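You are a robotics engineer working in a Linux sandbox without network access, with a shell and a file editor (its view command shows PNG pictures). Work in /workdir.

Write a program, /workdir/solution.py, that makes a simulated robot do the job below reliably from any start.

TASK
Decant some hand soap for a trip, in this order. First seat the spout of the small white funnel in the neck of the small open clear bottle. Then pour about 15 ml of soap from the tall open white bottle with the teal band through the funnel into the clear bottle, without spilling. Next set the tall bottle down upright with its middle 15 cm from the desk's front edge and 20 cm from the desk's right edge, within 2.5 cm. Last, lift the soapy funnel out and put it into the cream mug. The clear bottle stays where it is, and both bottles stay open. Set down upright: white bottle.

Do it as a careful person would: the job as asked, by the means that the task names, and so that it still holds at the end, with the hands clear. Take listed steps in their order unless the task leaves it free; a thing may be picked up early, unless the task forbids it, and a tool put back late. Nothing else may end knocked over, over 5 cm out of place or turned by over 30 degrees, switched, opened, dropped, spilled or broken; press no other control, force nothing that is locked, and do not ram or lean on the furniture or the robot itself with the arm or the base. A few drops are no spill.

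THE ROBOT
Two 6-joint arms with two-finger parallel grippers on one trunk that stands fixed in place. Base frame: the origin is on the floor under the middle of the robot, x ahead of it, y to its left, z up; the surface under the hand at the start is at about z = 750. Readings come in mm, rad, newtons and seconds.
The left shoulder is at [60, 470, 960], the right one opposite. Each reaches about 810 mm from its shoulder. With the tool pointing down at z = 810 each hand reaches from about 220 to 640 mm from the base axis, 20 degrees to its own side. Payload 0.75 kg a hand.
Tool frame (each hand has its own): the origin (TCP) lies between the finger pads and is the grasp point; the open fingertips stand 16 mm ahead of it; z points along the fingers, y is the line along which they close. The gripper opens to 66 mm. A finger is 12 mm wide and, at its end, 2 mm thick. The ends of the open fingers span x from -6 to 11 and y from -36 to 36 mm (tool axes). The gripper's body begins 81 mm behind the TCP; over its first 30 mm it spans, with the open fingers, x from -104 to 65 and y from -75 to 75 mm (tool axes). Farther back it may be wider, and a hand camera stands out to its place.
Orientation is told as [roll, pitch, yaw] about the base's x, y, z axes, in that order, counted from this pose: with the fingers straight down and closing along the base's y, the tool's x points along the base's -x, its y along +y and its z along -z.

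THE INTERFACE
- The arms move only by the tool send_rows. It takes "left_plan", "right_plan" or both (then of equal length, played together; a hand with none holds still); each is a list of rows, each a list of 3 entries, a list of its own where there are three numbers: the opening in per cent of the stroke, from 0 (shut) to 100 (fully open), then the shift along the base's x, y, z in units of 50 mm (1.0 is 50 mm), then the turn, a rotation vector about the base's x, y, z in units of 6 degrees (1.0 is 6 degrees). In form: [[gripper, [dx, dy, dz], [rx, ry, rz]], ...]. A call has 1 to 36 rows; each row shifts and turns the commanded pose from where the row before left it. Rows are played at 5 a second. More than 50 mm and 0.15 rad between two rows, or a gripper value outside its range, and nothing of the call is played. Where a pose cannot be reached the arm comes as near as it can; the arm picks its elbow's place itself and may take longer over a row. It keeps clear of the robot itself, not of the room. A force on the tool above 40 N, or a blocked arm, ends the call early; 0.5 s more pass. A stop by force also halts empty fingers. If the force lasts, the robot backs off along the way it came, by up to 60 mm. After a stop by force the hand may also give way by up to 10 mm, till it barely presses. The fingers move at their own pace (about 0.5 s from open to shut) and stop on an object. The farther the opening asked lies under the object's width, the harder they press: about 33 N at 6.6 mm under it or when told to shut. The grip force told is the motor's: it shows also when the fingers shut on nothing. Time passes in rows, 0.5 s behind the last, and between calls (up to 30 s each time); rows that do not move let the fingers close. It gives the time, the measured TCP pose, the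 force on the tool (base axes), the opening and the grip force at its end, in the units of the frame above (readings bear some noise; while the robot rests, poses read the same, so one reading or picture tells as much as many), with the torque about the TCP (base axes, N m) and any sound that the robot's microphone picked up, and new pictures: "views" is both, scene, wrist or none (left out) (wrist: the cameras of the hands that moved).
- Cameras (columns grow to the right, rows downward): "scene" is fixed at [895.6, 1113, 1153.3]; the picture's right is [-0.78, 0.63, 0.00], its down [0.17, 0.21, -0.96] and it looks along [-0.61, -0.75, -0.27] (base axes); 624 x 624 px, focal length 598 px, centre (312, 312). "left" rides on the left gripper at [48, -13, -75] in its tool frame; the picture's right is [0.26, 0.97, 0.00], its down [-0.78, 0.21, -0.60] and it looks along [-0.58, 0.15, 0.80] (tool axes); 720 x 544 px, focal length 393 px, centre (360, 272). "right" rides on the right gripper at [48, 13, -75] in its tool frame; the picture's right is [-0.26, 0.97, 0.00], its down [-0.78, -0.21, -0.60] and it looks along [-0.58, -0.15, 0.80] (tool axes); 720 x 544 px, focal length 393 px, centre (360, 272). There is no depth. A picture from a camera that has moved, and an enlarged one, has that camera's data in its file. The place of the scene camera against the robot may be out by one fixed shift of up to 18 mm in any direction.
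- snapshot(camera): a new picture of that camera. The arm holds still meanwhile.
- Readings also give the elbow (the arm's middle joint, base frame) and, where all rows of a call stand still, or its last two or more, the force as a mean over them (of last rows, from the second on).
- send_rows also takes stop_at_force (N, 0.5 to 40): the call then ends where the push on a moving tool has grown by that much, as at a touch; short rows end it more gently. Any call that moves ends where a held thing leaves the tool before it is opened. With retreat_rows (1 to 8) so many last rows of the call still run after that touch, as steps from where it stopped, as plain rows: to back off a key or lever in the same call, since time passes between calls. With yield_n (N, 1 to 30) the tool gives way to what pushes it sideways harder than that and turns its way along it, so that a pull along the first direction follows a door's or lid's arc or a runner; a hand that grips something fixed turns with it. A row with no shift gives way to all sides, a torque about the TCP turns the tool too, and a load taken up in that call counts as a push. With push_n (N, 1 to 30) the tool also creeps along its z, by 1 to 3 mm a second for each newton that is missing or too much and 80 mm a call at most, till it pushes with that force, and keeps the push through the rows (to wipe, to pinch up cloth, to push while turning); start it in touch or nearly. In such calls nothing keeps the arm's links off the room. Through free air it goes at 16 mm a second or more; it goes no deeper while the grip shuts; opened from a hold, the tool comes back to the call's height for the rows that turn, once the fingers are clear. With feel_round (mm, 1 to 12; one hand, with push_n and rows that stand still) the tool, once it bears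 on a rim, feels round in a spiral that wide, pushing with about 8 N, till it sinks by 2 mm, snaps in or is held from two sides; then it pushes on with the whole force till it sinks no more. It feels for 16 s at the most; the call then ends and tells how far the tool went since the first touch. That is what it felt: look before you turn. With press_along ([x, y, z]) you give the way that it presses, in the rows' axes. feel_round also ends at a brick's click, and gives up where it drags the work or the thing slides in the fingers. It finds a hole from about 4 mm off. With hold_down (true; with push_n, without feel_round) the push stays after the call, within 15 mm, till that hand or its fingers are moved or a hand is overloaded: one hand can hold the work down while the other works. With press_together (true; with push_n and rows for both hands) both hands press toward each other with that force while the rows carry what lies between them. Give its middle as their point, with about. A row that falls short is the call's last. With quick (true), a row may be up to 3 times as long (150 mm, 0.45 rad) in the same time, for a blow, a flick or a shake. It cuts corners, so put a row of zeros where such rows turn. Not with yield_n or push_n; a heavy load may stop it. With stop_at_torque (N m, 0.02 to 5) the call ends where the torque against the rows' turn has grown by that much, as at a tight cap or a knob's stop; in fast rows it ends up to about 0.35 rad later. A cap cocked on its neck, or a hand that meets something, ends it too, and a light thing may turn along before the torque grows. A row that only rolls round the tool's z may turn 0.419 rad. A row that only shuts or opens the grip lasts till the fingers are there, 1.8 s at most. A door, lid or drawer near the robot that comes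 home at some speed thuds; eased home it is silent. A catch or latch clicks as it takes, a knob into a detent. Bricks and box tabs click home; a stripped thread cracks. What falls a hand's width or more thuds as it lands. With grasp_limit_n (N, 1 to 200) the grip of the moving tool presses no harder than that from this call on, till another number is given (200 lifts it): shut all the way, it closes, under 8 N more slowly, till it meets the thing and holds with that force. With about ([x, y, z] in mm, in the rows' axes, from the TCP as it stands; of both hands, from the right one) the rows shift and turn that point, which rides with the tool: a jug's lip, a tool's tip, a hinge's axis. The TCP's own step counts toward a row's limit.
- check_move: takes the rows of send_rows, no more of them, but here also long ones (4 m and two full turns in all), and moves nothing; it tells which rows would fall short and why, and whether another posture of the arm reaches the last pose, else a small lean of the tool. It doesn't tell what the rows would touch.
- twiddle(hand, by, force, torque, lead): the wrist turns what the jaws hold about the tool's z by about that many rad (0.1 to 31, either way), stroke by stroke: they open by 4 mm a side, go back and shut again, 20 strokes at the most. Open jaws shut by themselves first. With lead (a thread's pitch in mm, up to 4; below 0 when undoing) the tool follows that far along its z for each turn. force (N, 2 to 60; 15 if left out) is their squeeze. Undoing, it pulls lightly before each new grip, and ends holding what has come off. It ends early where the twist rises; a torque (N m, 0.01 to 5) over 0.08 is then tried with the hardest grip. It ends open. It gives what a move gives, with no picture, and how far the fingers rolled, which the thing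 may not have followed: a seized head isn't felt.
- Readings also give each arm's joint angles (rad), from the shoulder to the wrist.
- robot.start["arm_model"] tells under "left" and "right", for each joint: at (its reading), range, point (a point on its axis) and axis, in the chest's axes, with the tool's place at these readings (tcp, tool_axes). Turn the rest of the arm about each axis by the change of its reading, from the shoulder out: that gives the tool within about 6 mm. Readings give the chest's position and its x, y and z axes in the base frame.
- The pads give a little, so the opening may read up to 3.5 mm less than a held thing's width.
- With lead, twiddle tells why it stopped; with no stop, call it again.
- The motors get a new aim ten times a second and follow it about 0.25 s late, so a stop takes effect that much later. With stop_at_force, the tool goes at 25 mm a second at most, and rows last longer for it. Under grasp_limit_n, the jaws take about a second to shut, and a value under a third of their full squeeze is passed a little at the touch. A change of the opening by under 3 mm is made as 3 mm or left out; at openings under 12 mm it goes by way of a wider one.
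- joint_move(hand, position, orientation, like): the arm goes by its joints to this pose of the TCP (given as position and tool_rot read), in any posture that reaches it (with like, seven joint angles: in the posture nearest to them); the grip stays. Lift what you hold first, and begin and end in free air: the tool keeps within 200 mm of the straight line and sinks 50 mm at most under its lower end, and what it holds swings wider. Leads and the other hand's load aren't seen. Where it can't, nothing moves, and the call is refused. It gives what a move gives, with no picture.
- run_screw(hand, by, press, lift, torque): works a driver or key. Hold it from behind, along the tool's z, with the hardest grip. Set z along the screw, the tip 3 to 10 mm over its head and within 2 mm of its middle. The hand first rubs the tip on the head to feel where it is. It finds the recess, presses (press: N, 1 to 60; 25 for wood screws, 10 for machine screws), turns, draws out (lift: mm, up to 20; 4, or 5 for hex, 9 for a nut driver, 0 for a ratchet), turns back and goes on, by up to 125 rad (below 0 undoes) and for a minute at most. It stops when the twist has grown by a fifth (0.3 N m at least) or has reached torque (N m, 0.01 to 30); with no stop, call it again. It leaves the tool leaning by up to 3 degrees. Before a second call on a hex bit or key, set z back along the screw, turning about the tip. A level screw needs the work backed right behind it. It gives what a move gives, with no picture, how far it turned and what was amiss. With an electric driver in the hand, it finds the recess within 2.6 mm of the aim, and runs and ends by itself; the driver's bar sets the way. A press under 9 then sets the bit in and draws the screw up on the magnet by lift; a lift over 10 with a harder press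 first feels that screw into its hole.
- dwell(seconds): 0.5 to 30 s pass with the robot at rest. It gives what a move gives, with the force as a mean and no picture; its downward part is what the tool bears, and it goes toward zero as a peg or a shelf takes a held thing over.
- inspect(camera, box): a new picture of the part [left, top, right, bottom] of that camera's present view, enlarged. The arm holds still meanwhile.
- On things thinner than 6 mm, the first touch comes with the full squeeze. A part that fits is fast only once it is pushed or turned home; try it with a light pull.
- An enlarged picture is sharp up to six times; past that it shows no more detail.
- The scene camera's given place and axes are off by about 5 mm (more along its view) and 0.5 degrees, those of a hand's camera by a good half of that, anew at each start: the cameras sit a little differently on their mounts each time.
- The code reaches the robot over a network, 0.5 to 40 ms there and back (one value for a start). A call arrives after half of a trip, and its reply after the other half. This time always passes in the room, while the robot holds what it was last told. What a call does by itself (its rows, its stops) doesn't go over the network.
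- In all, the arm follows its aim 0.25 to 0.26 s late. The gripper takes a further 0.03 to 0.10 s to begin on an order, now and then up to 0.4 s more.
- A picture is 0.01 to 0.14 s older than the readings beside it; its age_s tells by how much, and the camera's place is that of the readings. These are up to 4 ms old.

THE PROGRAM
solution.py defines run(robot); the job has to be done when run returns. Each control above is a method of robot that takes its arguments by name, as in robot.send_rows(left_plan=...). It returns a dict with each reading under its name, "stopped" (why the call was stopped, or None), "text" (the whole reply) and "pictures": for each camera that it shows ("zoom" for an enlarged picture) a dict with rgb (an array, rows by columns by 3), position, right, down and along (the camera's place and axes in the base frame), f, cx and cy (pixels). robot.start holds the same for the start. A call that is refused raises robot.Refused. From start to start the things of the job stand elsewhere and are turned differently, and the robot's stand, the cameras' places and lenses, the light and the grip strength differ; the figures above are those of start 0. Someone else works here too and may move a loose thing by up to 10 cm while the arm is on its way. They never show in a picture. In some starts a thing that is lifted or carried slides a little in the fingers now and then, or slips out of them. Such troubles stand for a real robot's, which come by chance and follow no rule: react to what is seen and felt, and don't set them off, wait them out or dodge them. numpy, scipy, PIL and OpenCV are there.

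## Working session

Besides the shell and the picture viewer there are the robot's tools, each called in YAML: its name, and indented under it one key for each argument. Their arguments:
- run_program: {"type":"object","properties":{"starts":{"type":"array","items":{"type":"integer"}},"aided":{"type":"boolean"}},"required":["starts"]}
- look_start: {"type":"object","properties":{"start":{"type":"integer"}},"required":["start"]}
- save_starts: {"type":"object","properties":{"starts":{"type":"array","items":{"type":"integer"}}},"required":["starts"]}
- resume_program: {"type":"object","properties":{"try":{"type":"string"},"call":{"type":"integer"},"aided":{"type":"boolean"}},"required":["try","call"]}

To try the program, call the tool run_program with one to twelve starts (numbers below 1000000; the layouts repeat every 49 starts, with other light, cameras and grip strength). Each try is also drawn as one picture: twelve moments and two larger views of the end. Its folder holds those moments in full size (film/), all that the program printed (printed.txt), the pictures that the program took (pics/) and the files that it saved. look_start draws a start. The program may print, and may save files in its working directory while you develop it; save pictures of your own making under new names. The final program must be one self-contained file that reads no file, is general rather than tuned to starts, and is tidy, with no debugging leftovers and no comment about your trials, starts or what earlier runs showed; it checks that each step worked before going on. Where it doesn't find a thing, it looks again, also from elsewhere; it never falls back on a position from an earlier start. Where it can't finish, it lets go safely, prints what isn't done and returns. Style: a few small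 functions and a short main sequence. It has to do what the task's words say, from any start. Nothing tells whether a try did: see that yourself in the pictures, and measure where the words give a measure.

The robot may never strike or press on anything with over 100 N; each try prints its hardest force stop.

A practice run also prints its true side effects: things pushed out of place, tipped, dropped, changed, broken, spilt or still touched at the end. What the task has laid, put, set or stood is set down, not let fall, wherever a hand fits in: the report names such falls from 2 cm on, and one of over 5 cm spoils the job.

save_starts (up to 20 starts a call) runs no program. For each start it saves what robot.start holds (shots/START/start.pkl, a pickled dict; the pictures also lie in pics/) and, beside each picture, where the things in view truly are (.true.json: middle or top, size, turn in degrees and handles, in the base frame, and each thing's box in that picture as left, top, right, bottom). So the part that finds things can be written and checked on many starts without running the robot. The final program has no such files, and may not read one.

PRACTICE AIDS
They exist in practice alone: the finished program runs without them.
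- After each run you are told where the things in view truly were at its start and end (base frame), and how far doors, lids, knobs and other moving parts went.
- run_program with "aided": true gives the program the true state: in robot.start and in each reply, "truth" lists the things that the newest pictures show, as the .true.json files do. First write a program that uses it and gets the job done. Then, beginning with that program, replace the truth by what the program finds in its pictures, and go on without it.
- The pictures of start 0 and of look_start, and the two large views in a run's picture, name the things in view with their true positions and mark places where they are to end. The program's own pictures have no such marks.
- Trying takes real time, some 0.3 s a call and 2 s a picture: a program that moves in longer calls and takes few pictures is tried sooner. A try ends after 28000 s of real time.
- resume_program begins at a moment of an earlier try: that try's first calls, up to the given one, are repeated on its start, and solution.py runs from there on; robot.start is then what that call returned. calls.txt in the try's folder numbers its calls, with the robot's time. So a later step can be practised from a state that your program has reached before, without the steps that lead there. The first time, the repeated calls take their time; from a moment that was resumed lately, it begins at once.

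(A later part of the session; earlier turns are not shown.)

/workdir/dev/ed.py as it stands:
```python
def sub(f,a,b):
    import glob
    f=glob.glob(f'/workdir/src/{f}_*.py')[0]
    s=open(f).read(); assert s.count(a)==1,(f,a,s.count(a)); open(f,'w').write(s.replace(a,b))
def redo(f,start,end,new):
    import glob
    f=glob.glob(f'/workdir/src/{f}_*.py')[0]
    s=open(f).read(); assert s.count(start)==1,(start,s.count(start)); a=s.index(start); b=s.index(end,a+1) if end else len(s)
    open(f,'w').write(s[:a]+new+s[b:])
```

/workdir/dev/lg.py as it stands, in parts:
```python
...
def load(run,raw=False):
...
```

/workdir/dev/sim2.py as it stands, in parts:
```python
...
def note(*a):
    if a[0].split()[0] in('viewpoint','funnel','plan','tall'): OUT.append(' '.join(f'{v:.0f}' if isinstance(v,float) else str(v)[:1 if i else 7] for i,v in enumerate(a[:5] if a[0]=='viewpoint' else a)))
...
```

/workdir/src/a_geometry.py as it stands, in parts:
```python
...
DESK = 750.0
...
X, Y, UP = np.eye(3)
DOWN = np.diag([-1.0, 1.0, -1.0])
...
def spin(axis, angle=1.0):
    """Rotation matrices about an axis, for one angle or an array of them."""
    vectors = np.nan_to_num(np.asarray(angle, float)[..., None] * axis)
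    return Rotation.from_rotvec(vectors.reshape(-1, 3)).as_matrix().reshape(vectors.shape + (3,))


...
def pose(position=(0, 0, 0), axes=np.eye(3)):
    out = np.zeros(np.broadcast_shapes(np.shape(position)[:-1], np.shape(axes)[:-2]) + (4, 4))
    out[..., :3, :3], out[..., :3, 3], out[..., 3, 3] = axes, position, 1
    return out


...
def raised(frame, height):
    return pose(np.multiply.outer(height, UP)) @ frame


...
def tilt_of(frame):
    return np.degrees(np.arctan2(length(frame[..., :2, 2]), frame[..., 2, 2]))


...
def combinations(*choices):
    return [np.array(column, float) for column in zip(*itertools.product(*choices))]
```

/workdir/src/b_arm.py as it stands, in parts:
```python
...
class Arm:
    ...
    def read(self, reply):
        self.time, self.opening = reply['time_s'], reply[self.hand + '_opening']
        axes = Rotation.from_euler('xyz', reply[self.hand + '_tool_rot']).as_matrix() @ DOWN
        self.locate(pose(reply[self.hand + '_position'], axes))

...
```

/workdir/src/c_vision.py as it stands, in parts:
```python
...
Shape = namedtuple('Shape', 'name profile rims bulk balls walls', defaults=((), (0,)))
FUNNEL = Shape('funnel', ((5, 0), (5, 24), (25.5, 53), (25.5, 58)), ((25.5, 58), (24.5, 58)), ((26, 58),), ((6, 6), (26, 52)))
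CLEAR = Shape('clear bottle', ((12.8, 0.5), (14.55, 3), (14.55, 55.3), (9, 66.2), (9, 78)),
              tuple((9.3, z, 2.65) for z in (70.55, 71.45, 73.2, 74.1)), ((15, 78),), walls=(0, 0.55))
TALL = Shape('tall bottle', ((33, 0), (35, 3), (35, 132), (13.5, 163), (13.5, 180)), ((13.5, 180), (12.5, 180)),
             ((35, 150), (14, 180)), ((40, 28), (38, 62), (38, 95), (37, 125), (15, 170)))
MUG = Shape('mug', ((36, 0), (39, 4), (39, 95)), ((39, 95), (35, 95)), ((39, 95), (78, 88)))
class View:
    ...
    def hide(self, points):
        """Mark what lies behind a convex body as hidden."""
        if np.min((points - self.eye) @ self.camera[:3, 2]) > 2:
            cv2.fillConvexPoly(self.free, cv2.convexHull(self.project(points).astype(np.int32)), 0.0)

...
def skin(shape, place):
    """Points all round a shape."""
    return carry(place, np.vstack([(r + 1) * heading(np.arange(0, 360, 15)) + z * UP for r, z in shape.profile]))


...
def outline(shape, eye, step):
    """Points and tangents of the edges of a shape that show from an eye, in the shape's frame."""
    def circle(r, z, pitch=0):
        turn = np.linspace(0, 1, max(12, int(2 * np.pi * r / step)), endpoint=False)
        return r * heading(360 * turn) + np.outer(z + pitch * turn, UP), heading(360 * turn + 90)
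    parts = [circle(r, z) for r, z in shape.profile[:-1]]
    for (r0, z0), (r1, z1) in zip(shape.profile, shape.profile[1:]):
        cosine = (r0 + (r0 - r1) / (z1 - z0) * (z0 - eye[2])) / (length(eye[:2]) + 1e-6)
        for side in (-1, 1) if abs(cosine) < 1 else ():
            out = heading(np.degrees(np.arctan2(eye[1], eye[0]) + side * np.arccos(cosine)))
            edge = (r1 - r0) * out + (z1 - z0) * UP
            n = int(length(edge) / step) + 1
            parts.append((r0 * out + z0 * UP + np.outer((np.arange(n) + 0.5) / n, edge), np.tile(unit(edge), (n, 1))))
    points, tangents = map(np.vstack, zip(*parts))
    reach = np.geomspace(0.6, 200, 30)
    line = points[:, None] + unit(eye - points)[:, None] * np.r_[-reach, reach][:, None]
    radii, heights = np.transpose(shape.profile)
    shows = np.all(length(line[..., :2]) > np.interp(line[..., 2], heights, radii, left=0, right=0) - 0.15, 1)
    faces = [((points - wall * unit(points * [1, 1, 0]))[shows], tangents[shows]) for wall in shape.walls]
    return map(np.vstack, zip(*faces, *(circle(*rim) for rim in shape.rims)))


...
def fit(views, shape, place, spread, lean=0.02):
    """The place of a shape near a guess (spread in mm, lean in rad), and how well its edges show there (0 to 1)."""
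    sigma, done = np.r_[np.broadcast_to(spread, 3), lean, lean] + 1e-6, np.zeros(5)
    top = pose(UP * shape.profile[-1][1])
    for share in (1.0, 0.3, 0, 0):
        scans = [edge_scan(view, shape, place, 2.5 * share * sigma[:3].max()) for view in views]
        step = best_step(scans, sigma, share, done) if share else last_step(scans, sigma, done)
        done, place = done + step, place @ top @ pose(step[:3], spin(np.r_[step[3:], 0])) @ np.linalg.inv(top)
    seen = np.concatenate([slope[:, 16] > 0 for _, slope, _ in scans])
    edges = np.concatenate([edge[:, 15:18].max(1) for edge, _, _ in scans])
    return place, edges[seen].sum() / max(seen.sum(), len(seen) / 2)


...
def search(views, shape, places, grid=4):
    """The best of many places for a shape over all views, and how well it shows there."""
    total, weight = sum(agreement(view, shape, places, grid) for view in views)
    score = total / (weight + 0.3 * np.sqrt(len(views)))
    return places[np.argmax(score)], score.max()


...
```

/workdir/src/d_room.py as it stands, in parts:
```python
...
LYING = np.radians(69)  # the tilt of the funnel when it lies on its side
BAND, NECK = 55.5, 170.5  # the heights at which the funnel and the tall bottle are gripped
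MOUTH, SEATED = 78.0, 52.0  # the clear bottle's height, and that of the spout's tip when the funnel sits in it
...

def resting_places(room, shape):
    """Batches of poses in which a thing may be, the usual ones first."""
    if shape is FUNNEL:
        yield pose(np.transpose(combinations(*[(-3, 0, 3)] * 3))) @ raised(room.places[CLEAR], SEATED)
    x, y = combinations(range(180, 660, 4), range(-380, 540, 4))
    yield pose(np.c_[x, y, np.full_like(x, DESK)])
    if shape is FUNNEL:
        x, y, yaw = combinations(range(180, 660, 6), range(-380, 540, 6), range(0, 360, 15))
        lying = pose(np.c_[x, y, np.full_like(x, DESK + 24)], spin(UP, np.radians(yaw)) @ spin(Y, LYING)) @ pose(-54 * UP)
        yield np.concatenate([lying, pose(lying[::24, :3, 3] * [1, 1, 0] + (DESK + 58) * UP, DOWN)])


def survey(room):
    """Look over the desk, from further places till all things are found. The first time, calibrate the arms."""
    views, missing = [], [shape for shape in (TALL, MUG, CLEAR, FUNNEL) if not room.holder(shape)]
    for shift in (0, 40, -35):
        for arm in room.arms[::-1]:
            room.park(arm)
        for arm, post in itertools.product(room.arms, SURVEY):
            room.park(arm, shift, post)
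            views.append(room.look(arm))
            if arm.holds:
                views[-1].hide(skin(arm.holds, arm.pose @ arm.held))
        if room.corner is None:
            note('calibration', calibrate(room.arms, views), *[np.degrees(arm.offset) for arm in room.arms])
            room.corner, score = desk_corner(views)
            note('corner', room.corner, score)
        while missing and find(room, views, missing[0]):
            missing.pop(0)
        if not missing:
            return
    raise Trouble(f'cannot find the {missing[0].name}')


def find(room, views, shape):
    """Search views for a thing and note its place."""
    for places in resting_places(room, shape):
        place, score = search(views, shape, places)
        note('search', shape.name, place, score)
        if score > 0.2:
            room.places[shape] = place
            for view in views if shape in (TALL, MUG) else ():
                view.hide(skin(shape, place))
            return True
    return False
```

```bash
cd /workdir; cat dev/n.sh dev/mk.sh dev/lg.py dev/ed.py dev/p13.py; ls dev runs; sh dev/n.sh 030_start3 | head -150
```

```text
#!/bin/sh
# notes of a run from a call on, compact
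awk -v a=${2:-0} -v b=${3:-99999} '$1>=a && $1<=b' /workdir/runs/$1*/notes.txt | sed 's/  */ /g; s/ bottle//; s/\.0\([],]\)/\1/g' | cut -c1-125
#!/bin/sh
cd /workdir; cat src/[a-f]_*.py $1 dev/debug.py > solution.py; python3 -m pyflakes solution.py 2>/dev/null; python3 -c "import solution"
exec(open('/workdir/dev/h1.py').read().split("def calibrated")[0])
def load(run,raw=False):
    s=int(run.split('start')[1].strip('/')); log=pickle.load(open(f'runs/{run}/log.pkl','rb'))
    rb=Fake(s%49); arms=[Arm(rb,'left'),Arm(rb,'right')]; V=[]
    for a in arms:
        l=[l for l in log if l['hand']==a.hand][0 if raw else -1]; a.offset=l['offset']; a.mount=l['mount']
    for l in log:
        a=arms[l['hand']=='right']; a.q=l['q']+a.offset; a.opening=l['opening']
        v=View(dict(l['pic'],rgb=cv2.imdecode(l['pic']['rgb'],1)),a); v.call=l['call']; v.l=l; V.append(v)
    return s,arms,V
def sub(f,a,b):
    import glob
    f=glob.glob(f'/workdir/src/{f}_*.py')[0]
    s=open(f).read(); assert s.count(a)==1,(f,a,s.count(a)); open(f,'w').write(s.replace(a,b))
def redo(f,start,end,new):
    import glob
    f=glob.glob(f'/workdir/src/{f}_*.py')[0]
    s=open(f).read(); assert s.count(start)==1,(start,s.count(start)); a=s.index(start); b=s.index(end,a+1) if end else len(s)
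    open(f,'w').write(s[:a]+new+s[b:])
exec(open('/workdir/dev/lg.py').read())
s,arms,V=load(sys.argv[1]); cs=list(map(int,sys.argv[2:]))
ims=[cv2.resize(np.clip(v.light[::-1,::-1,::-1]*1.2,0,255).astype(np.uint8),None,fx=.6,fy=.6,interpolation=cv2.INTER_AREA) for c in cs for v in V if v.call==c]
ims+=[0*ims[0]]*(-len(ims)%3 if len(ims)>3 else 0)
cv2.imwrite('dev/m.png',np.vstack([np.hstack(ims[i:i+3]) for i in range(0,len(ims),3)]))
dev:
b_arm_twobend.py
core0.py
debug.py
e1.py
e10.py
e11.py
e12.py
e13.py
e14.py
e2.py
e3.py
e4.py
e5.py
e6.py
e7.py
e8.py
e9.py
ed.py
f1.py
f2.py
fake.py
g1.py
g2.py
g3.py
geo.py
h1.py
h2.py
h3.py
k1.py
kin.py
last.sh
lg.py
m.png
m2.png
mk.sh
mont.py
motion.py
n.sh
p1.py
p10.py
p11.py
p12.py
p13.py
p14.py
p15.py
p2.py
p3.py
p4.py
p5.py
p6.py
p7.py
p8.py
p9.py
plot.py
q1.py
q2.py
q3.py
sim.py
sim2.py
t1.py
t10.py
t2.py
t3.py
t4.py
t5.py
t6.py
t7.py
t8.py
t9.py
table.py
vision.py

runs:
004_start1
005_start1
006_start1
007_start1
008_start1
009_start2
010_start1
011_start1
012_start1
013_start1
014_start1
015_start1
016_start1
017_start1
018_start1
019_start1
020_start1
021_start1
022_start1
023_start1
024_start1
025_start0
025_start12
025_start15
025_start21
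025_start27
025_start3
025_start39
025_start9
026_start12
026_start21
026_start3
027_start20
027_start3
028_start12
028_start3
029_start12
029_start3
030_start3
 1 true funnel [432, 57, 779] 0
 1 true clear [496, -21, 789] 0
 1 true tall [425, -87, 840] 0
 1 true mug [352, 178, 797] 0
 30 calibration 1.74 [ 0.5 -0.2 -0.1 -0.7 0.1 1.7] [ 1.5 0. -0. -4.3 -0.6 2.4]
 30 corner [ 188. -352. 750.] 0.66
 30 search tall [424. -92. 750.] ax[0. 0.] 0.38
 30 search mug [356. 196. 750.] ax[0. 0.] 0.40
 30 search clear [496. -24. 750.] ax[0. 0.] 0.38
 30 search funnel [493. -24. 799.] ax[0. 0.] 0.01
 30 search funnel [432. 56. 750.] ax[0. 0.] 0.58
 30 funnel grip left 30.00 30.00 15.76
 33 see left funnel [428.5 53. 755.3] ax[-0.4 0.5] 0.59
 35 see left funnel [429.2 53.8 755.6] ax[-0.3 0.6] 0.58
 37 see left funnel [429.8 54.4 754.2] ax[-0.4 0.3] 0.60
 39 see left funnel [430.1 54.1 754.4] ax[-0.5 0.3] 0.58
 42 see left funnel [430.2 54.2 754.2] ax[-0.4 0.3] 0.56
 45 true funnel [432, 57, 780] 0
 45 shut 49.60 [30.9 0.8 57.1] ax[-50. -0.3] z-0.87
 46 true funnel [433, 56, 818] 0
 47 see left funnel [432.2 54.5 792.3] ax[-1.1 -0.2] 0.58
 48 true funnel [500, -24, 897] 1
 49 true funnel [497, -23, 868] 2
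 50 true funnel [500, -25, 878] 1
 51 true funnel [499, -24, 873] 2
 52 true funnel [499, -23, 874] 2
 52 viewpoint right 90.00 33.00 252.00 19.00 30.67
 53 true funnel [499, -24, 875] 2
 56 see right funnel [499.8 -26.2 848.4] ax[ 0. -3.9] 0.46
 56 viewpoint right 0.00 33.00 252.00 19.00 29.17
 57 true funnel [500, -24, 876] 2
 60 see right funnel [497. -25.9 849.6] ax[-0.8 -3.3] 0.37
 60 neck [492.8 -22.9 753.7] ax[ 0.4 -0.6] 0.43 [-2.8 0.3 1.2]
 60 miss [ 3.8 -2.5 17.9] 0
 61 true funnel [495, -21, 862] 2
 62 true funnel [495, -21, 863] 2
 62 see right funnel [492.5 -22. 835.4] ax[ 0.3 -3.8] 0.38
 62 miss [-0.7 1.4 3.7] 0
 64 see right funnel [492.6 -22.2 837.4] ax[ 0. -3.4] 0.39
 64 miss [-0.6 1.1 5.7] 2.02
 65 true funnel [495, -22, 864] 2
 66 see right funnel [492.2 -23.2 838. ] ax[-0.3 -3.3] 0.40
 66 miss [-0.9 0.2 6.2] 0.00
 67 true funnel [495, -22, 865] 2
 68 see right funnel [492.4 -23.5 838.5] ax[-0.3 -3.2] 0.38
 68 miss [-0.8 -0.1 6.7] 0.00
 69 true funnel [497, -23, 865] 2
 70 see right funnel [494.8 -25.2 838.8] ax[-1.4 -2.4] 0.38
 70 miss [ 1.6 -1.9 7.1] 0.00
 71 true funnel [496, -21, 859] 2
 72 see right funnel [492.4 -22.8 833.1] ax[-0.7 -2.8] 0.40
 72 miss [-0.8 0.6 1.4] 0
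 74 see right funnel [493.1 -23.1 833.4] ax[-1. -2.7] 0.39
 74 miss [-0.1 0.3 1.7] 1.79
 75 true funnel [497, -21, 857] 2
 75 true clear [496, -21, 789] 1
 76 see right funnel [494.4 -23.3 831.4] ax[-1.6 -1.9] 0.38
 76 miss [ 1.2 0.1 -0.4] 1.25
 77 true funnel [497, -22, 857] 1
 77 true clear [496, -21, 789] 0
 78 see right funnel [494. -24. 831.4] ax[-1.7 -1.4] 0.40
 78 miss [ 0.8 -0.6 -0.4] 2.74
 79 true funnel [496, -22, 875] 1
 80 true funnel [499, -24, 878] 2
 81 true funnel [499, -24, 874] 2
 82 true funnel [498, -23, 874] 2
 82 viewpoint right 0.00 33.00 252.00 19.00 29.28
 83 true funnel [499, -23, 874] 2
 84 true funnel [499, -23, 875] 2
 86 see right funnel [495.9 -24.9 848.3] ax[ 0.1 -3. ] 0.38
 86 viewpoint right 90.00 28.00 252.00 19.00 29.78
 90 see right funnel [499.4 -25.8 848.6] ax[ 0.7 -3.5] 0.47
 90 neck [495.9 -23.6 752.8] ax[ 0.6 -0.8] 0.42 [ 3.5 -0.9 0.3]
 90 miss [ 3.1 -1.5 17.8] 0
 91 true funnel [496, -21, 862] 2
 92 true funnel [496, -21, 863] 2
 92 see right funnel [495.7 -23.3 835.7] ax[ 1.4 -4.8] 0.43
 92 miss [-0.6 1. 4.9] 0
 93 true funnel [495, -21, 863] 2
 94 see right funnel [495.3 -23.5 836.5] ax[ 1.4 -4.7] 0.42
 94 miss [-1. 0.8 5.7] 0.00
 95 true funnel [496, -23, 864] 2
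 96 see right funnel [495.7 -25.4 837.4] ax[ 1.2 -3.7] 0.45
 96 miss [-0.6 -1.1 6.6] 0.00
 97 true funnel [497, -22, 863] 2
 98 see right funnel [497.1 -24.4 836.6] ax[ 0.8 -3.8] 0.44
 98 miss [ 0.8 -0.1 5.8] 0.00
 99 true funnel [497, -21, 862] 2
100 see right funnel [497. -23.9 835.4] ax[ 0.9 -3.9] 0.43
100 miss [0.7 0.4 4.6] 0
101 true funnel [496, -21, 861] 2
102 see right funnel [496.5 -23.5 834.9] ax[ 0.9 -3.9] 0.43
102 miss [0.2 0.8 4.1] 0
103 true funnel [496, -21, 862] 2
104 see right funnel [496. -23.8 835.1] ax[ 0.9 -3.9] 0.42
104 miss [-0.3 0.4 4.3] 0.00
105 true funnel [497, -22, 862] 1
106 see right funnel [496.4 -25.1 834.8] ax[ 0.4 -3.5] 0.43
106 miss [ 0.1 -0.9 4. ] 0.00
107 true funnel [496, -22, 860] 1
108 see right funnel [495.9 -24.3 833.4] ax[ 0.6 -3.7] 0.43
108 miss [-0.4 -0.1 2.6] 0
109 true funnel [496, -22, 857] 1
110 see right funnel [496.2 -24.2 830.5] ax[ 0.3 -3.7] 0.46
110 miss [-0.1 0. -0.3] 0
111 true funnel [497, -22, 856] 1
112 see right funnel [496.3 -24.5 829.8] ax[ 0.1 -3.5] 0.45
112 miss [ 0. -0.2 -1. ] 0.79
113 true funnel [496, -21, 854] 1
114 see right funnel [496.2 -23.8 827.3] ax[ 0.1 -3.5] 0.44
114 miss [-0.1 0.5 -3.5] 0
115 true funnel [497, -21, 850] 1
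115 true clear [496, -21, 789] 1
116 see right funnel [496.8 -23.6 824.2] ax[-0.3 -3.4] 0.44
116 miss [ 0.5 0.7 -6.6] 0
117 true funnel [495, -21, 845] 1
117 true clear [496, -21, 789] 0
118 true funnel [495, -21, 844] 1
118 see right funnel [495.5 -23.6 818.5] ax[-0.5 -3.3] 0.46
118 miss [ -0.8 0.6 -12.3] 0
119 true funnel [495, -22, 840] 1
119 true clear [496, -21, 789] 1
120 see right funnel [494.8 -25.1 814. ] ax[-0.8 -2.3] 0.46
120 miss [ -1.5 -0.8 -16.8] 0
121 true funnel [496, -21, 837] 2
121 true clear [496, -21, 789] 0
122 see right funnel [496.2 -23.8 810.5] ax[-1.4 -2. ] 0.47
122 miss [ -0.1 0.4 -20.3] 0
123 true funnel [497, -21, 835] 2
123 true clear [496, -21, 789] 1
124 see right funnel [497.6 -23.9 808.4] ax[-2. -1.6] 0.46
124 miss [ 1.3 0.4 -22.4] 0.89
125 true funnel [496, -21, 831] 1
125 true clear [496, -21, 789] 0
130 see right clear [495.3 -24.9 753.9] ax[ 0.9 -1.8] 0.47
131 see right funnel [496. -23.5 804.4] ax[ 1.8 -1.9] 0.49
131 DONE seat_funnel
132 tall grip 10.00 25.00
134 see right tall [427.3 -89.6 752.2] ax[-1.5 -0.5] 0.30
136 see right tall [428.4 -89.6 753.8] ax[-1.8 -0.3] 0.27
138 see right tall [429. -89.4 751.8] ax[-1.6 -0. ] 0.21
140 see right tall [428.3 -89.4 751.4] ax[-1.2 -0.3] 0.20
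140 TROUBLE pour the tall is not where it was
171 search tall [424. -92. 750.] ax[0. 0.] 0.39
171 search mug [356. 196. 750.] ax[0. 0.] 0.39
171 search clear [496. -24. 750.] ax[0. 0.] 0.18
197 search clear [496. -24. 750.] ax[0. 0.] 0.16
223 search clear [496. -24. 750.] ax[0. 0.] 0.15
223 TROUBLE pour cannot find the clear
253 search tall [424. -88. 750.] ax[0. 0.] 0.42
```

```bash
cd /workdir; PYTHONPATH=dev python3 - <<'E'
from ed import *
sub('c',"""TALL = Shape('tall bottle', ((33, 0), (35, 3), (35, 132), (13.5, 163), (13.5, 180)), ((13.5, 180), (12.5, 180)),
             ((35, 150), (14, 180)), ((40, 28), (38, 62), (38, 95), (37, 125), (15, 170)))""",
"""TALL = Shape('tall bottle', ((33, 0), (35, 3), (35, 131), (34, 137), (31.5, 143), (14, 164.5), (13.7, 180)),
             ((13.7, 180), (12.5, 180)), ((35, 150), (14, 180)), ((40, 28), (38, 62), (38, 95), (37, 128), (15, 170)))""")
sub('c',"""    parts = [circle(r, z) for r, z in shape.profile[:-1]]
""","""    above = eye[2] > shape.profile[-1][1]
    parts = [circle(r, z) for r, z in shape.profile[:-1 if above else None]]
""")
sub('c',"*(circle(*rim) for rim in shape.rims))","*(circle(*rim) for rim in shape.rims if above))")
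sub('c',"max(seen.sum(), len(seen) / 2)","max(seen.sum(), min(len(seen) / 2, 70))")
redo('d',"def resting_places","def survey",'''def resting_places(room, shape):
    """Batches of poses in which a thing may be, the usual ones first."""
    x, y = combinations(range(180, 660, 4), range(-380, 540, 4))
    standing = pose(np.c_[x, y, np.full_like(x, DESK)])
    yield np.concatenate([standing, raised(standing, SEATED)]) if shape is FUNNEL and CLEAR in room.places else standing
    if shape is FUNNEL:
        x, y, yaw = combinations(range(180, 660, 6), range(-380, 540, 6), range(0, 360, 15))
        lying = pose(np.c_[x, y, np.full_like(x, DESK + 24)], spin(UP, np.radians(yaw)) @ spin(Y, LYING)) @ pose(-54 * UP)
        yield np.concatenate([lying, pose(lying[::24, :3, 3] * [1, 1, 0] + (DESK + 58) * UP, DOWN)])


''')
sub('d',"(TALL, MUG, CLEAR, FUNNEL) if","(TALL, MUG, FUNNEL, CLEAR) if")
redo('d',"def find(",None,'''def find(room, views, shape):
    """Search views for a thing and note its place. A funnel in the air marks the clear bottle."""
    if shape is CLEAR and FUNNEL in room.places and tilt_of(room.places[FUNNEL]) < 1 and room.places[FUNNEL][2, 3] > DESK:
        room.places[CLEAR] = raised(room.places[FUNNEL], -SEATED)
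        return True
    for places in resting_places(room, shape):
        place, score = search(views, shape, places)
        note('search', shape.name, place, score)
        if score > 0.2:
            room.places[shape] = place
            for view in views if shape in (TALL, MUG) else ():
                view.hide(skin(shape, place))
            return True
    return False
''')
sub('d',"BAND, NECK = 55.5, 170.5","BAND, NECK = 55.5, 171.5")
E
cat >> dev/debug.py <<'E'
PLAYS=[]
_Arm=Arm
class Arm(_Arm):
    def play(self,aims,rest=0,**o):
        q0=self.q
        try: super().play(aims,rest,**o)
        finally: PLAYS.append(dict(call=CALLS[0],hand=self.hand,t=self.time,aim=self.aim,q0=q0,q=self.q,slack=self.slack,n=len(aims),rest=rest,force=self.robot.reply[self.hand+'_ft_force'],opening=self.opening))
_run2=run
def run(robot):
    try: _run2(robot)
    finally: pickle.dump(PLAYS,open('plays.pkl','wb'))
E
sh dev/mk.sh; cat dev/sim2.py | head -80
```

```text
exec(open('/workdir/dev/sim.py').read().split("if __name__")[0])
OUT=[]
def note(*a):
    if a[0].split()[0] in('viewpoint','funnel','plan','tall'): OUT.append(' '.join(f'{v:.0f}' if isinstance(v,float) else str(v)[:1 if i else 7] for i,v in enumerate(a[:5] if a[0]=='viewpoint' else a)))
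Room.look=lambda self,arm,points=None,spread=0: View(self.robot.start['pictures'][arm.hand],arm)
def fit(views,shape,place,spread,lean=0): return place,1.0
def soap_level(view,before,place,known): R[0].right.time+=0; return R[0].poured+(1 if (R[0].right.pose@R[0].right.held)[2,2]<-.05 else 0)
_so=Arm.set_opening
def so(self,mm,squeeze=200):
    _so(self,mm if mm else (51 if squeeze<20 else 27),squeeze)
Arm.set_opening=so
_sr=Kin.send_rows
def sr(self,**k): self.state['time_s']+=1; return _sr(self,**k)
Kin.send_rows=sr
R=[None]
def setup(s):
    room=R[0]=Room(Kin(s)); P=layout(s)
    for a in room.arms[::-1]: room.park(a)
    room.places={TALL:pose(P['tall']),MUG:pose(P['mug']),CLEAR:pose(P['clear']),FUNNEL:pose(P['funnel'])}; room.corner=P['corner']
    return room
if __name__=='__main__':
  for s in (map(int,sys.argv[1:]) if sys.argv[1:] else range(49)):
    room=setup(s); OUT.clear(); t=time.time()
    try:
        for st in (seat_funnel,pour,set_down,stow_funnel): st(room)
        for a in room.arms: room.park(a)
    except Trouble as e: OUT.append('!! '+st.__name__+' '+str(e))
    print(s,'|'.join(OUT).replace('viewpoi','v'),flush=True)
```

run_program:
  starts: [3]
  aided: true

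```text
start 3: the program ran to its end; ended at 264 s after 256 calls; force stops 0; side effects: refill is still touched; picture: runs/031_start3/film.png
truly, at the start (base frame, mm): small funnel middle [432.0, 57.0, 779.0], turned 1.0 degrees; travel spray bottle middle [496.0, -21.0, 789.0], turned 145.0 degrees; soap refill bottle middle [425.0, -87.0, 840.0], turned 92.0 degrees; desk front top [320.0, 280.0, 750.0], turned -90.0 degrees; mug middle [352.0, 178.0, 797.0], turned -112.0 degrees; clear sprayer hood middle [620.0, 1.0, 836.0], turned -90.0 degrees; sprayer button middle [620.0, 1.0, 837.0], slid to -0.0 (shut 0.0, open 4.0); sprayer top middle [620.0, 1.0, 790.0], turned -90.0 degrees; refill cap middle [500.0, -230.0, 759.0], turned -90.0 degrees; crumpled tissue middle [622.0, 319.0, 757.0], its own corners [[555.0, 332.0, 760.0], [608.0, 255.0, 758.0], [688.0, 299.0, 756.0], [653.0, 386.0, 755.0]], 74% lying open
truly, at the end (base frame, mm): small funnel middle [496.0, -21.0, 831.0], turned -107.0 degrees; travel spray bottle middle [496.0, -21.0, 789.0], turned 145.0 degrees; soap refill bottle middle [430.0, -88.0, 876.0], turned 93.0 degrees; desk front top [320.0, 280.0, 750.0], turned -90.0 degrees; mug middle [352.0, 178.0, 797.0], turned -112.0 degrees; clear sprayer hood middle [620.0, 1.0, 836.0], turned -90.0 degrees; sprayer button middle [620.0, 1.0, 837.0], slid to -0.0 (shut 0.0, open 4.0); refill cap middle [500.0, -230.0, 759.0], turned -90.0 degrees; sprayer top middle [620.0, 1.0, 790.0], turned -90.0 degrees; hand soap pump middle [726.0, -186.0, 937.0], slid to -0.0 (shut 0.0, open 13.0); right desk drawer middle [390.0, -3.0, 649.0], slid to 0.0 (shut 0.0, open 350.0); pointed cap middle [727.0, -65.0,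 841.0], turned -90.0 degrees; round cap middle [733.0, -99.0, 829.0], turned -82.0 degrees; hand soap bottle collar middle [734.0, -193.0, 836.0], turned -132.0 degrees; saline bottle middle [727.0, -65.0, 787.0], turned -90.0 degrees; hand soap bottle middle [734.0, -193.0, 828.0], turned -132.0 degrees
truly, parts that move: sprayer button slides from 0 (shut) to 4 (open) mm: -0 at the start, -0 to -0 on the way, -0 at the end; right desk drawer slides from 0 (shut) to 350 (open) mm: 0 at the start, 0 to 0 on the way, 0 at the end; hand soap pump slides from 0 (shut) to 13 (open) mm: -0 at the start, -0 to -0 on the way, -0 at the end
set_down: the tall bottle is not where it was
set_down: the tall bottle is not where it was
set_down: the tall bottle is not where it was
set_down: the tall bottle is not where it was
set_down: the tall bottle is not where it was
not done: set_down
```

```bash
cd /workdir; sh dev/n.sh 031_start3 | grep -v 'true funnel' | awk '$1>=52' | head -220
```

```text
 52 viewpoint right 0.00 33.00 252.00 19.00 30.05
 56 see right funnel [497. -27.8 853.3] ax[ 1.3 -3. ] 0.40
 56 viewpoint right 90.00 28.00 252.00 19.00 29.75
 60 see right funnel [499.4 -27.9 853.9] ax[ 1.7 -3.2] 0.49
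 60 neck [496.9 -23.7 754.8] ax[ 0.5 -0.8] 0.44 [ 2.4 -0.1 0.6]
 60 miss [ 2.1 -3.7 21.1] 0
 62 see right funnel [496. -22.8 839.8] ax[ 2.9 -4.8] 0.43
 62 miss [-1.3 1.5 6.9] 0
 64 see right funnel [497.1 -23.8 838.6] ax[ 1.8 -3.8] 0.45
 64 miss [-0.2 0.5 5.8] 0.00
 66 see right funnel [497.5 -24. 837.4] ax[ 1.6 -3.5] 0.45
 66 miss [0.2 0.3 4.5] 0.00
 68 see right funnel [498.1 -24.4 837.7] ax[ 1.4 -3.3] 0.45
 68 miss [ 0.8 -0.2 4.8] 0.00
 70 see right funnel [497.9 -24.7 837.9] ax[ 1.3 -3.2] 0.43
 70 miss [ 0.6 -0.5 5.1] 0.00
 72 see right funnel [496.4 -23.7 834.7] ax[ 1.7 -3.7] 0.44
 72 miss [-0.9 0.6 1.8] 0
 74 see right funnel [497.4 -22.4 834. ] ax[ 0.9 -3.4] 0.47
 74 miss [0.1 1.8 1.2] 0.81
 76 see right funnel [497.4 -26.3 833.2] ax[ 0.5 -2.8] 0.46
 76 miss [ 0.1 -2. 0.4] 1.55
 78 see right funnel [496.9 -25.6 832.2] ax[ 0.3 -2.6] 0.45
 78 miss [-0.4 -1.3 -0.6] 2.08
 80 see right funnel [497.1 -25.6 832.2] ax[ 0.1 -2.2] 0.47
 80 miss [-0.2 -1.3 -0.7] 3.49
 84 viewpoint right -10.00 28.00 252.00 19.00 34.21
 88 see right funnel [496.8 -25.6 850.7] ax[ 1.8 -3.8] 0.43
 88 viewpoint right 90.00 28.00 252.00 19.00 30.35
 92 see right funnel [498.3 -26.4 850.9] ax[ 2.1 -4.1] 0.44
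 92 neck [496.6 -23.5 754.5] ax[ 0.5 -0.9] 0.42 [ 1.6 -0.8 0.3]
 92 miss [ 1.3 -2.3 18.4] 0
 94 see right funnel [495.4 -24.2 841.1] ax[ 3.1 -5.1] 0.42
 94 miss [-1.6 -0.1 8.6] 0
 96 see right funnel [496.1 -23.7 836.8] ax[ 2.8 -4.6] 0.43
 96 miss [-0.9 0.4 4.3] 0
 98 see right funnel [496.6 -23.8 837. ] ax[ 2.6 -4.5] 0.44
 98 miss [-0.4 0.3 4.5] 0.00
100 see right funnel [497.9 -24.7 837.8] ax[ 2.1 -4.1] 0.43
100 miss [ 0.9 -0.5 5.3] 0.00
102 see right funnel [497.1 -23.6 834.8] ax[ 2.3 -4.4] 0.44
102 miss [0.1 0.5 2.2] 0
104 see right funnel [497.4 -23.4 832.1] ax[ 2. -4.2] 0.45
104 miss [ 0.4 0.8 -0.4] 0
105 true clear [496, -21, 789] 1
106 see right funnel [497.3 -24.4 832.2] ax[ 1.6 -3.8] 0.45
106 miss [ 0.3 -0.2 -0.3] 1.56
107 true clear [496, -21, 789] 0
108 see right funnel [496.4 -23.9 828.9] ax[ 1.7 -4. ] 0.46
108 miss [-0.6 0.2 -3.6] 0
110 see right funnel [496.4 -22.9 823.4] ax[ 1.4 -3.9] 0.46
110 miss [-0.6 1.3 -9.1] 0
112 see right funnel [496.7 -24.2 819.8] ax[ 1. -3.] 0.47
112 miss [ -0.3 -0.1 -12.7] 0
113 true clear [496, -21, 789] 1
114 see right funnel [497.5 -24.7 816.5] ax[ 0.5 -2.5] 0.46
114 miss [ 0.5 -0.6 -16. ] 0
115 true clear [496, -21, 789] 0
116 see right funnel [497. -24.1 811.9] ax[ 0.3 -2.4] 0.47
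116 miss [ 0. -0. -20.6] 0
118 see right funnel [496.7 -24. 810.3] ax[ 0.3 -2.4] 0.48
118 miss [ -0.3 0.2 -22.2] 1.43
124 see right clear [496.5 -24.8 755.1] ax[ 0.5 -1.4] 0.51
125 see right funnel [496.5 -27.8 807.5] ax[ 0.2 -2.1] 0.57
125 DONE seat_funnel
126 tall grip 10.00 25.00
128 see right tall [428. -88.2 753.2] ax[ 0. -0.5] 0.31
130 see right tall [428.7 -89.3 753.2] ax[-0.3 -0.6] 0.40
132 see right tall [429.5 -88.5 753.1] ax[-0.9 -1. ] 0.40
134 see right tall [429.8 -88.3 752.6] ax[-1.5 -1.3] 0.39
136 see right tall [430.5 -88.3 752.8] ax[-1.8 -1.2] 0.35
141 shut 28.30 [173.5 1.1 23.4] ax[-99.6 -0.3] z-0.09
142 true tall [423, -89, 873] 1
143 see right tall [426.9 -90.3 785.6] ax[-0.7 -0.7] 0.30
143 plan pour 95.00 30.26
143 viewpoint left -90.00 33.00 230.00 19.00 38.97
144 true tall [423, -87, 876] 1
146 see left clear [495. -23.5 750.5] ax[ 0.2 -1.2] 0.43
147 see left funnel [494.4 -17.6 806.5] ax[-0.2 -1.2] 0.62
148 true tall [498, -102, 886] 2
149 true tall [496, -96, 868] 50
151 true tall [497, -97, 871] 52
152 watch 200.30 0.00 lip [-2.5 -2.4 52.9] [-3.3 2.2 -2.1] 0.53
152 tilt 51.20 flow 0.00
153 true tall [498, -97, 874] 53
154 watch 201.20 0.00 lip [-2.2 -1.2 54.2] [-1.4 1.1 -0.6] 0.57
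154 tilt 52.40 flow 0.00
155 true tall [500, -100, 874] 55
156 watch 202.10 0.00 lip [-0.9 -3.5 52.3] [-1.5 1.3 -0.7] 0.58
156 tilt 53.60 flow 0.00
157 true tall [500, -101, 873] 56
158 watch 202.90 0.00 lip [-0.3 -3.4 49.7] [-0.5 0.6 -0.2] 0.59
158 tilt 54.80 flow 0.00
159 true tall [501, -102, 875] 57
160 watch 203.80 0.00 lip [-0. -3.5 50. ] [-0.5 0.8 -0.1] 0.60
160 tilt 56.00 flow 0.00
161 true tall [501, -103, 875] 58
162 watch 204.60 0.00 lip [ 0. -3.4 48.4] [-0.7 0.8 0.1] 0.59
162 tilt 57.20 flow 0.00
163 true tall [501, -104, 876] 59
164 watch 205.50 0.00 lip [-0. -3.3 48.3] [-0.7 1. -0. ] 0.57
164 tilt 58.40 flow 0.00
165 true tall [500, -104, 875] 61
166 watch 206.40 0.00 lip [-0.9 -2.8 44.2] [-0.3 1.1 -0.1] 0.57
166 tilt 59.60 flow 0.00
167 true tall [501, -104, 876] 62
168 watch 207.20 0.00 lip [-0.4 -2.1 44.1] [-0.7 1.2 -0. ] 0.57
168 tilt 60.80 flow 0.00
169 true tall [501, -105, 877] 63
170 watch 208.10 0.00 lip [-0.3 -2.5 43.3] [-0.5 1.5 -0.1] 0.58
170 tilt 62.00 flow 0.00
171 true tall [501, -106, 877] 64
172 watch 208.90 0.00 lip [-0.1 -3.4 40.7] [-0.6 1. 0.1] 0.60
172 tilt 63.20 flow 0.00
173 true tall [501, -107, 877] 65
174 watch 209.80 0.00 lip [ 0.2 -2.9 40. ] [-0.7 1.4 0.1] 0.58
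174 tilt 64.40 flow 0.00
175 true tall [501, -107, 878] 66
176 watch 210.70 0.00 lip [-0.1 -2.4 39.2] [-0.7 1.7 0.1] 0.61
176 tilt 65.60 flow 0.00
177 true tall [501, -107, 880] 68
178 watch 211.50 0.00 lip [-0.7 -2. 38.9] [-0.7 1.6 0. ] 0.69
178 tilt 66.80 flow 0.00
179 true tall [501, -107, 882] 69
180 watch 212.40 0.00 lip [-0.8 -2.3 39.6] [-1.3 1.2 0.7] 0.70
180 tilt 68.00 flow 0.00
181 true tall [501, -108, 883] 70
182 watch 213.20 0.00 lip [-0.6 -2.5 38.8] [-0.9 1.3 0.1] 0.63
182 tilt 69.20 flow 0.00
183 true tall [500, -109, 885] 72
184 watch 214.10 0.00 lip [-1.1 -3.5 38.5] [-1.1 1.4 1.2] 0.62
184 tilt 70.40 flow 0.00
185 true tall [502, -109, 888] 72
186 watch 215.00 0.00 lip [ 0.7 -2.6 41.4] [0.5 0.6 0.7] 0.62
186 tilt 71.60 flow 0.00
187 true tall [502, -110, 889] 74
188 watch 216.00 0.00 lip [ 1.4 -3.8 39.7] [0.5 0.9 0.7] 0.58
188 tilt 72.80 flow 0.00
189 true tall [502, -110, 890] 75
190 watch 216.80 0.00 lip [ 0.6 -3.3 38.6] [-0.3 0.6 -0.3] 0.62
190 tilt 74.00 flow 0.00
191 true tall [501, -110, 892] 76
192 watch 217.70 0.00 lip [-0.1 -2.9 38.2] [-0.3 1. -0.3] 0.67
192 tilt 75.20 flow 0.00
193 true tall [501, -110, 894] 77
194 watch 218.50 0.00 lip [-0.3 -2.8 38.5] [-0.3 1. -0.3] 0.68
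194 tilt 76.40 flow 0.00
195 true tall [502, -110, 899] 79
196 watch 219.40 0.00 lip [ 0. -2.3 40.6] [-0.3 1.5 -0. ] 0.67
196 tilt 77.60 flow 0.00
198 watch 220.20 0.00 lip [ 0.1 -2.3 39.8] [-0.3 1.4 -0.3] 0.67
198 tilt 78.80 flow 0.00
199 true tall [502, -111, 900] 81
200 watch 221.10 0.00 lip [ 0.1 -3.3 38.7] [-0.5 1.2 -0.2] 0.65
200 tilt 80.00 flow 0.00
201 true tall [502, -110, 902] 82
202 watch 221.90 0.00 lip [ 0.3 -2.9 38.3] [-0.4 0.9 0.2] 0.61
202 tilt 81.20 flow 0.00
203 true tall [501, -110, 904] 83
204 watch 222.70 0.00 lip [ 0.1 -3.4 38.1] [-0.3 1. -0.3] 0.61
204 tilt 82.40 flow 0.00
205 true tall [502, -110, 905] 84
206 watch 223.60 0.00 lip [-0.2 -2.8 39.2] [-0.2 0.8 0.2] 0.62
206 tilt 83.60 flow 0.00
207 true tall [501, -110, 909] 86
208 watch 224.40 0.00 lip [-0.1 -3.1 39.9] [-0.2 0.9 0.5] 0.65
208 tilt 84.80 flow 0.00
209 true tall [501, -110, 910] 87
210 watch 225.30 0.00 lip [ 0.5 -3.4 38.7] [ 0.4 0.9 -0.4] 0.72
210 tilt 86.00 flow 0.00
211 true tall [502, -108, 910] 88
212 true tall [502, -108, 911] 88
212 watch 226.20 0.00 lip [ 0.7 -2. 37.6] [ 0.4 1.1 -0.6] 0.54
212 tilt 87.20 flow 0.00
213 true tall [502, -108, 914] 89
214 true tall [502, -108, 915] 89
214 watch 227.10 0.00 lip [ 0.7 -2.1 39.8] [0.1 1.2 0.3] 0.66
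214 tilt 88.40 flow 0.00
215 true tall [502, -108, 917] 91
216 watch 227.90 0.00 lip [-1. -5.7 40.6] [-1.6 -1.9 0.8] 0.55
216 tilt 89.60 flow 0.00
217 true tall [502, -109, 917] 91
218 true tall [502, -109, 916] 91
218 watch 228.80 0.00 lip [ 0.8 -3. 39.8] [0.9 2.5 1. ] 0.61
218 tilt 90.80 flow 0.00
219 true tall [502, -108, 919] 93
220 watch 229.60 3.67 lip [ 1.4 -2.7 38.6] [ 0.7 0.8 -0.6] 0.61
220 tilt 92.00 flow 2.75
221 true tall [501, -109, 916] 93
222 watch 230.50 5.03 lip [ 0.7 -3.8 36.8] [ 0.7 1. -0.2] 0.62
222 tilt 91.40 flow 2.01
223 true tall [502, -109, 916] 92
224 watch 231.40 6.52 lip [ 0.7 -3.2 38. ] [ 0.6 1. -0.3] 0.61
224 tilt 90.80 flow 1.80
225 true tall [502, -109, 917] 91
226 watch 232.30 8.02 lip [ 0.9 -2.9 40. ] [ 0.3 1.2 -0.3] 0.62
226 tilt 90.20 flow 1.72
227 true tall [502, -109, 916] 90
228 watch 233.20 8.97 lip [ 2.2 -7.2 38.1] [ 1.7 -3.4 -2.1] 0.42
228 tilt 89.60 flow 1.32
229 true tall [501, -107, 915] 90
230 watch 234.00 8.70 lip [ 0. -1.3 39.2] [-0.6 2.7 0.4] 0.65
230 tilt 89.60 flow 0.32
231 true tall [501, -108, 916] 91
232 watch 235.10 8.83 lip [-2.7 -5.3 39.1] [-2.6 -1.7 1.3] 0.51
232 tilt 90.00 flow 0.20
233 true tall [501, -107, 916] 91
234 watch 235.90 20.79 lip [ 0.6 -1. 39.5] [1.3 2.4 0.3] 0.62
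234 tilt 90.40 flow 9.05
235 true tall [503, -112, 901] 81
236 watch 241.00 23.78 lip [ 2.3 -4.3 39.4] [ 0.3 0.9 -0.9] 0.66
237 true tall [505, -100, 891] 2
237 DONE pour
238 true tall [505, -101, 891] 2
239 true tall [341, -150, 887] 1
240 see right tall [ 340.6 -149.3 803.6] ax[-0.2 -1.2] 0.04
240 TROUBLE set_down the tall is not where it was
243 true tall [426, -89, 864] 3
244 see right tall [425. -89.6 782.8] ax[2.1 0.4] 0.05
244 TROUBLE set_down the tall is not where it was
```

View /workdir/runs/031_start3/film.png

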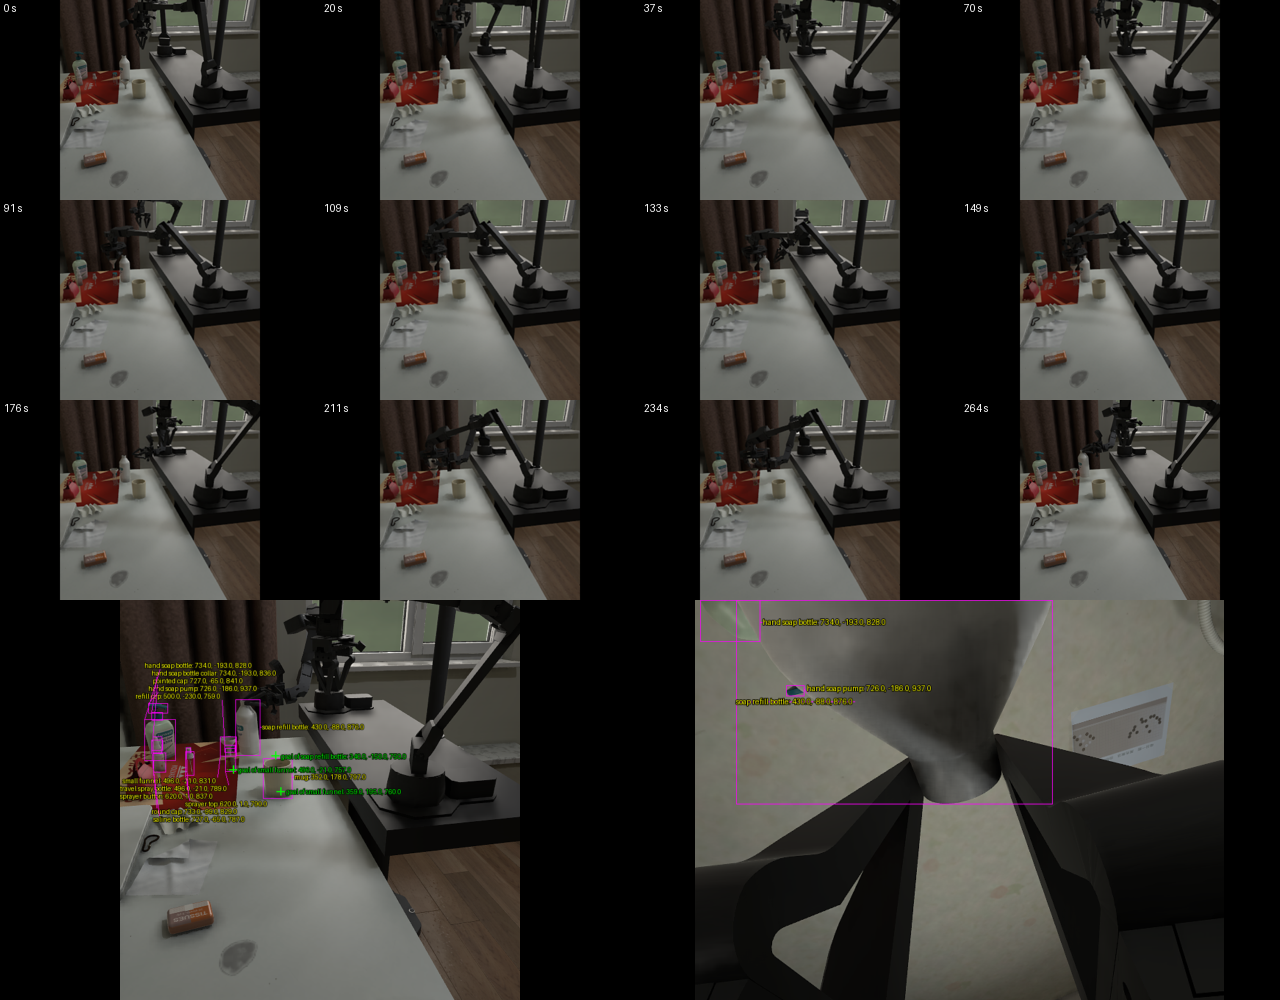

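```bash
cd /workdir; cat > dev/p16.py <<'E'
exec(open('/workdir/dev/lg.py').read())
s,arms,V=load(sys.argv[1]); cs=list(map(int,sys.argv[2:]))
ims=[np.clip(v.light[::-1,::-1,::-1]*1.5,0,255).astype(np.uint8) for c in cs for v in V if v.call==c]
print([i.shape for i in ims])
ims=[cv2.resize(i,(int(i.shape[1]*620/i.shape[0]),620),interpolation=cv2.INTER_AREA) for i in ims]
cv2.imwrite('dev/m.png',np.hstack(ims))
E
python3 dev/p16.py 031_start3 150 220 226 230 234 236; grep -n -i -E 'ml|fill|liquid|soap' runs/031_start3/*.txt runs/031_start3/*.json | grep -v notes | cut -c1-300 | head; ls runs/031_start3; cat shots/3/pics/*right*.true.json | head -c 1500
```

```text
[(544, 720, 3), (544, 720, 3), (544, 720, 3), (544, 720, 3), (544, 720, 3), (544, 720, 3)]
calls.txt
film
film.png
log.pkl
notes.txt
pics
plays.pkl
printed.txt
solution.py
{"time_s": 0.0, "things": [{"name": "small funnel", "centre": [432.0, 57.0, 779.0], "size": [52.0, 49.0, 58.0], "yaw": 1.0, "tilt": 0, "foot_top_z": [750.0, 808.0], "box": [536, 137, 596, 172]}, {"name": "travel spray bottle", "centre": [496.0, -21.0, 789.0], "size": [29.0, 29.0, 78.0], "yaw": 145.0, "tilt": 0, "foot_top_z": [750.0, 828.0], "box": [464, 200, 500, 256]}, {"name": "soap refill bottle", "centre": [425.0, -87.0, 840.0], "size": [70.0, 70.0, 180.0], "yaw": 92.0, "tilt": 0, "foot_top_z": [750.0, 930.0], "box": [378, 141, 462, 291]}, {"name": "desk front", "top": [320.0, 280.0, 750.0], "size": [1160.0, 230.0], "yaw": -90.0}, {"name": "mug", "centre": [352.0, 178.0, 797.0], "size": [116.0, 78.0, 95.0], "yaw": -112.0, "tilt": 0, "foot_top_z": [750.0, 845.0], "handles": [[332.0, 129.0, 805.0]], "box": [660, 0, 720, 85]}, {"name": "clear sprayer hood", "centre": [620.0, 1.0, 836.0], "size": [20.0, 19.0, 24.0], "yaw": -90.0, "tilt": 1, "foot_top_z":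 [823.0, 848.0], "box": [509, 317, 530, 340]}, {"name": "sprayer button", "centre": [620.0, 1.0, 837.0], "handles": [[621.0, 1.0, 843.0]], "moves": "slides", "axis": [-0.01, -0.01, -1.0], "now": -0.0, "shut_open": [0.0, 4.0], "box": [513, 323, 526, 336]}, {"name": "sprayer top", "centre": [620.0, 1.0, 790.0], "size": [25.0, 24.0, 79.0], "yaw": -90.0, "tilt": 1, "foot_top_z": [750.0, 830.0], "box": [500, 280, 526, 328]}, {"name": "refill cap", "centre": [500.0, -230.0, 759.0], "size": [35.0, 34.0, 17.0], "yaw": -90.0, "tilt": 0grep: runs/031_start3/*.json: No such file or directory
```

View /workdir/dev/m.png

```text
read_image /workdir/dev/m.png failed: ret.returncode=1, ret.stderr=b'convert: the picture is 4920x620 pixels; each side may be at most 4096\n'
```

```bash
cd /workdir; cat > dev/p16.py <<'E'
exec(open('/workdir/dev/lg.py').read())
s,arms,V=load(sys.argv[1]); cs=list(map(int,sys.argv[2:]))
ims=[np.clip(v.light[::-1,::-1,::-1]*1.5,0,255).astype(np.uint8)[:,240:480] for c in cs for v in V if v.call==c]
cv2.imwrite('dev/m.png',np.hstack(ims))
E
python3 dev/p16.py 031_start3 150 220 226 230 234 236
```

```text
(no output)
```

View /workdir/dev/m.png

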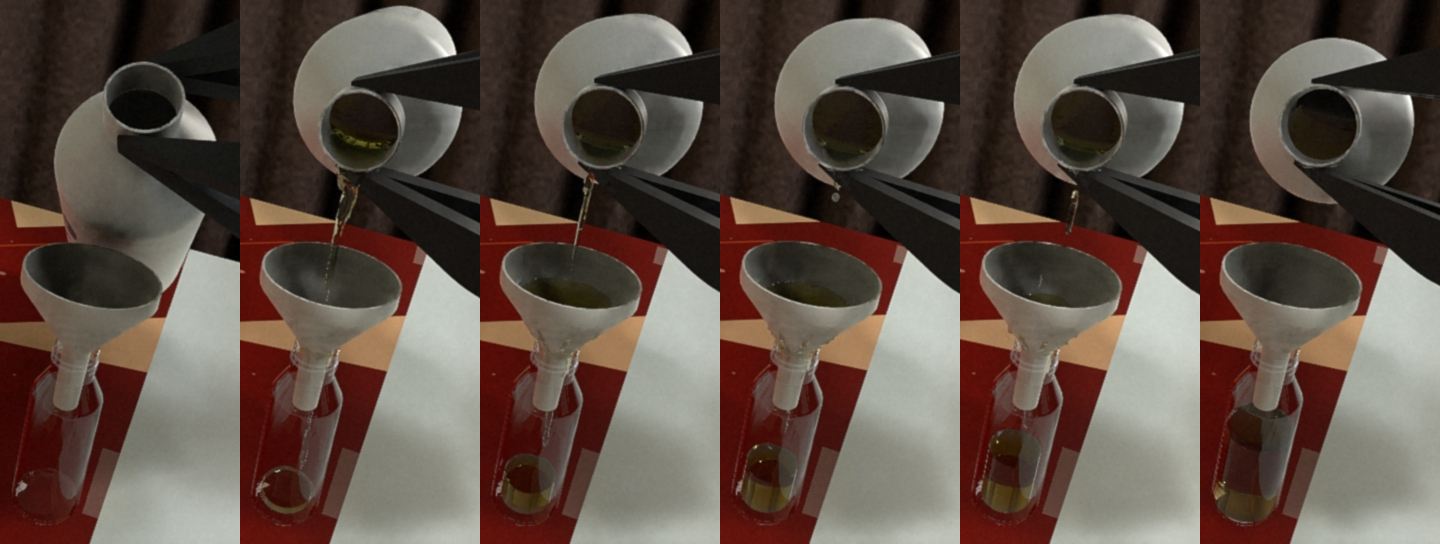

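```bash
cd /workdir; cat > dev/p17.py <<'E'
exec(open('/workdir/dev/lg.py').read())
s,arms,V=load(sys.argv[1]); cs=list(map(int,sys.argv[2:]))
ims=[np.clip(v.light[::-1,::-1,::-1]*1.7,0,255).astype(np.uint8)[70:540,255:425] for c in cs for v in V if v.call==c]
cv2.imwrite('dev/m.png',np.hstack(ims))
E
python3 dev/p17.py 031_start3 206 208 210 212 214 216 218 220 222
```

```text
(no output)
```

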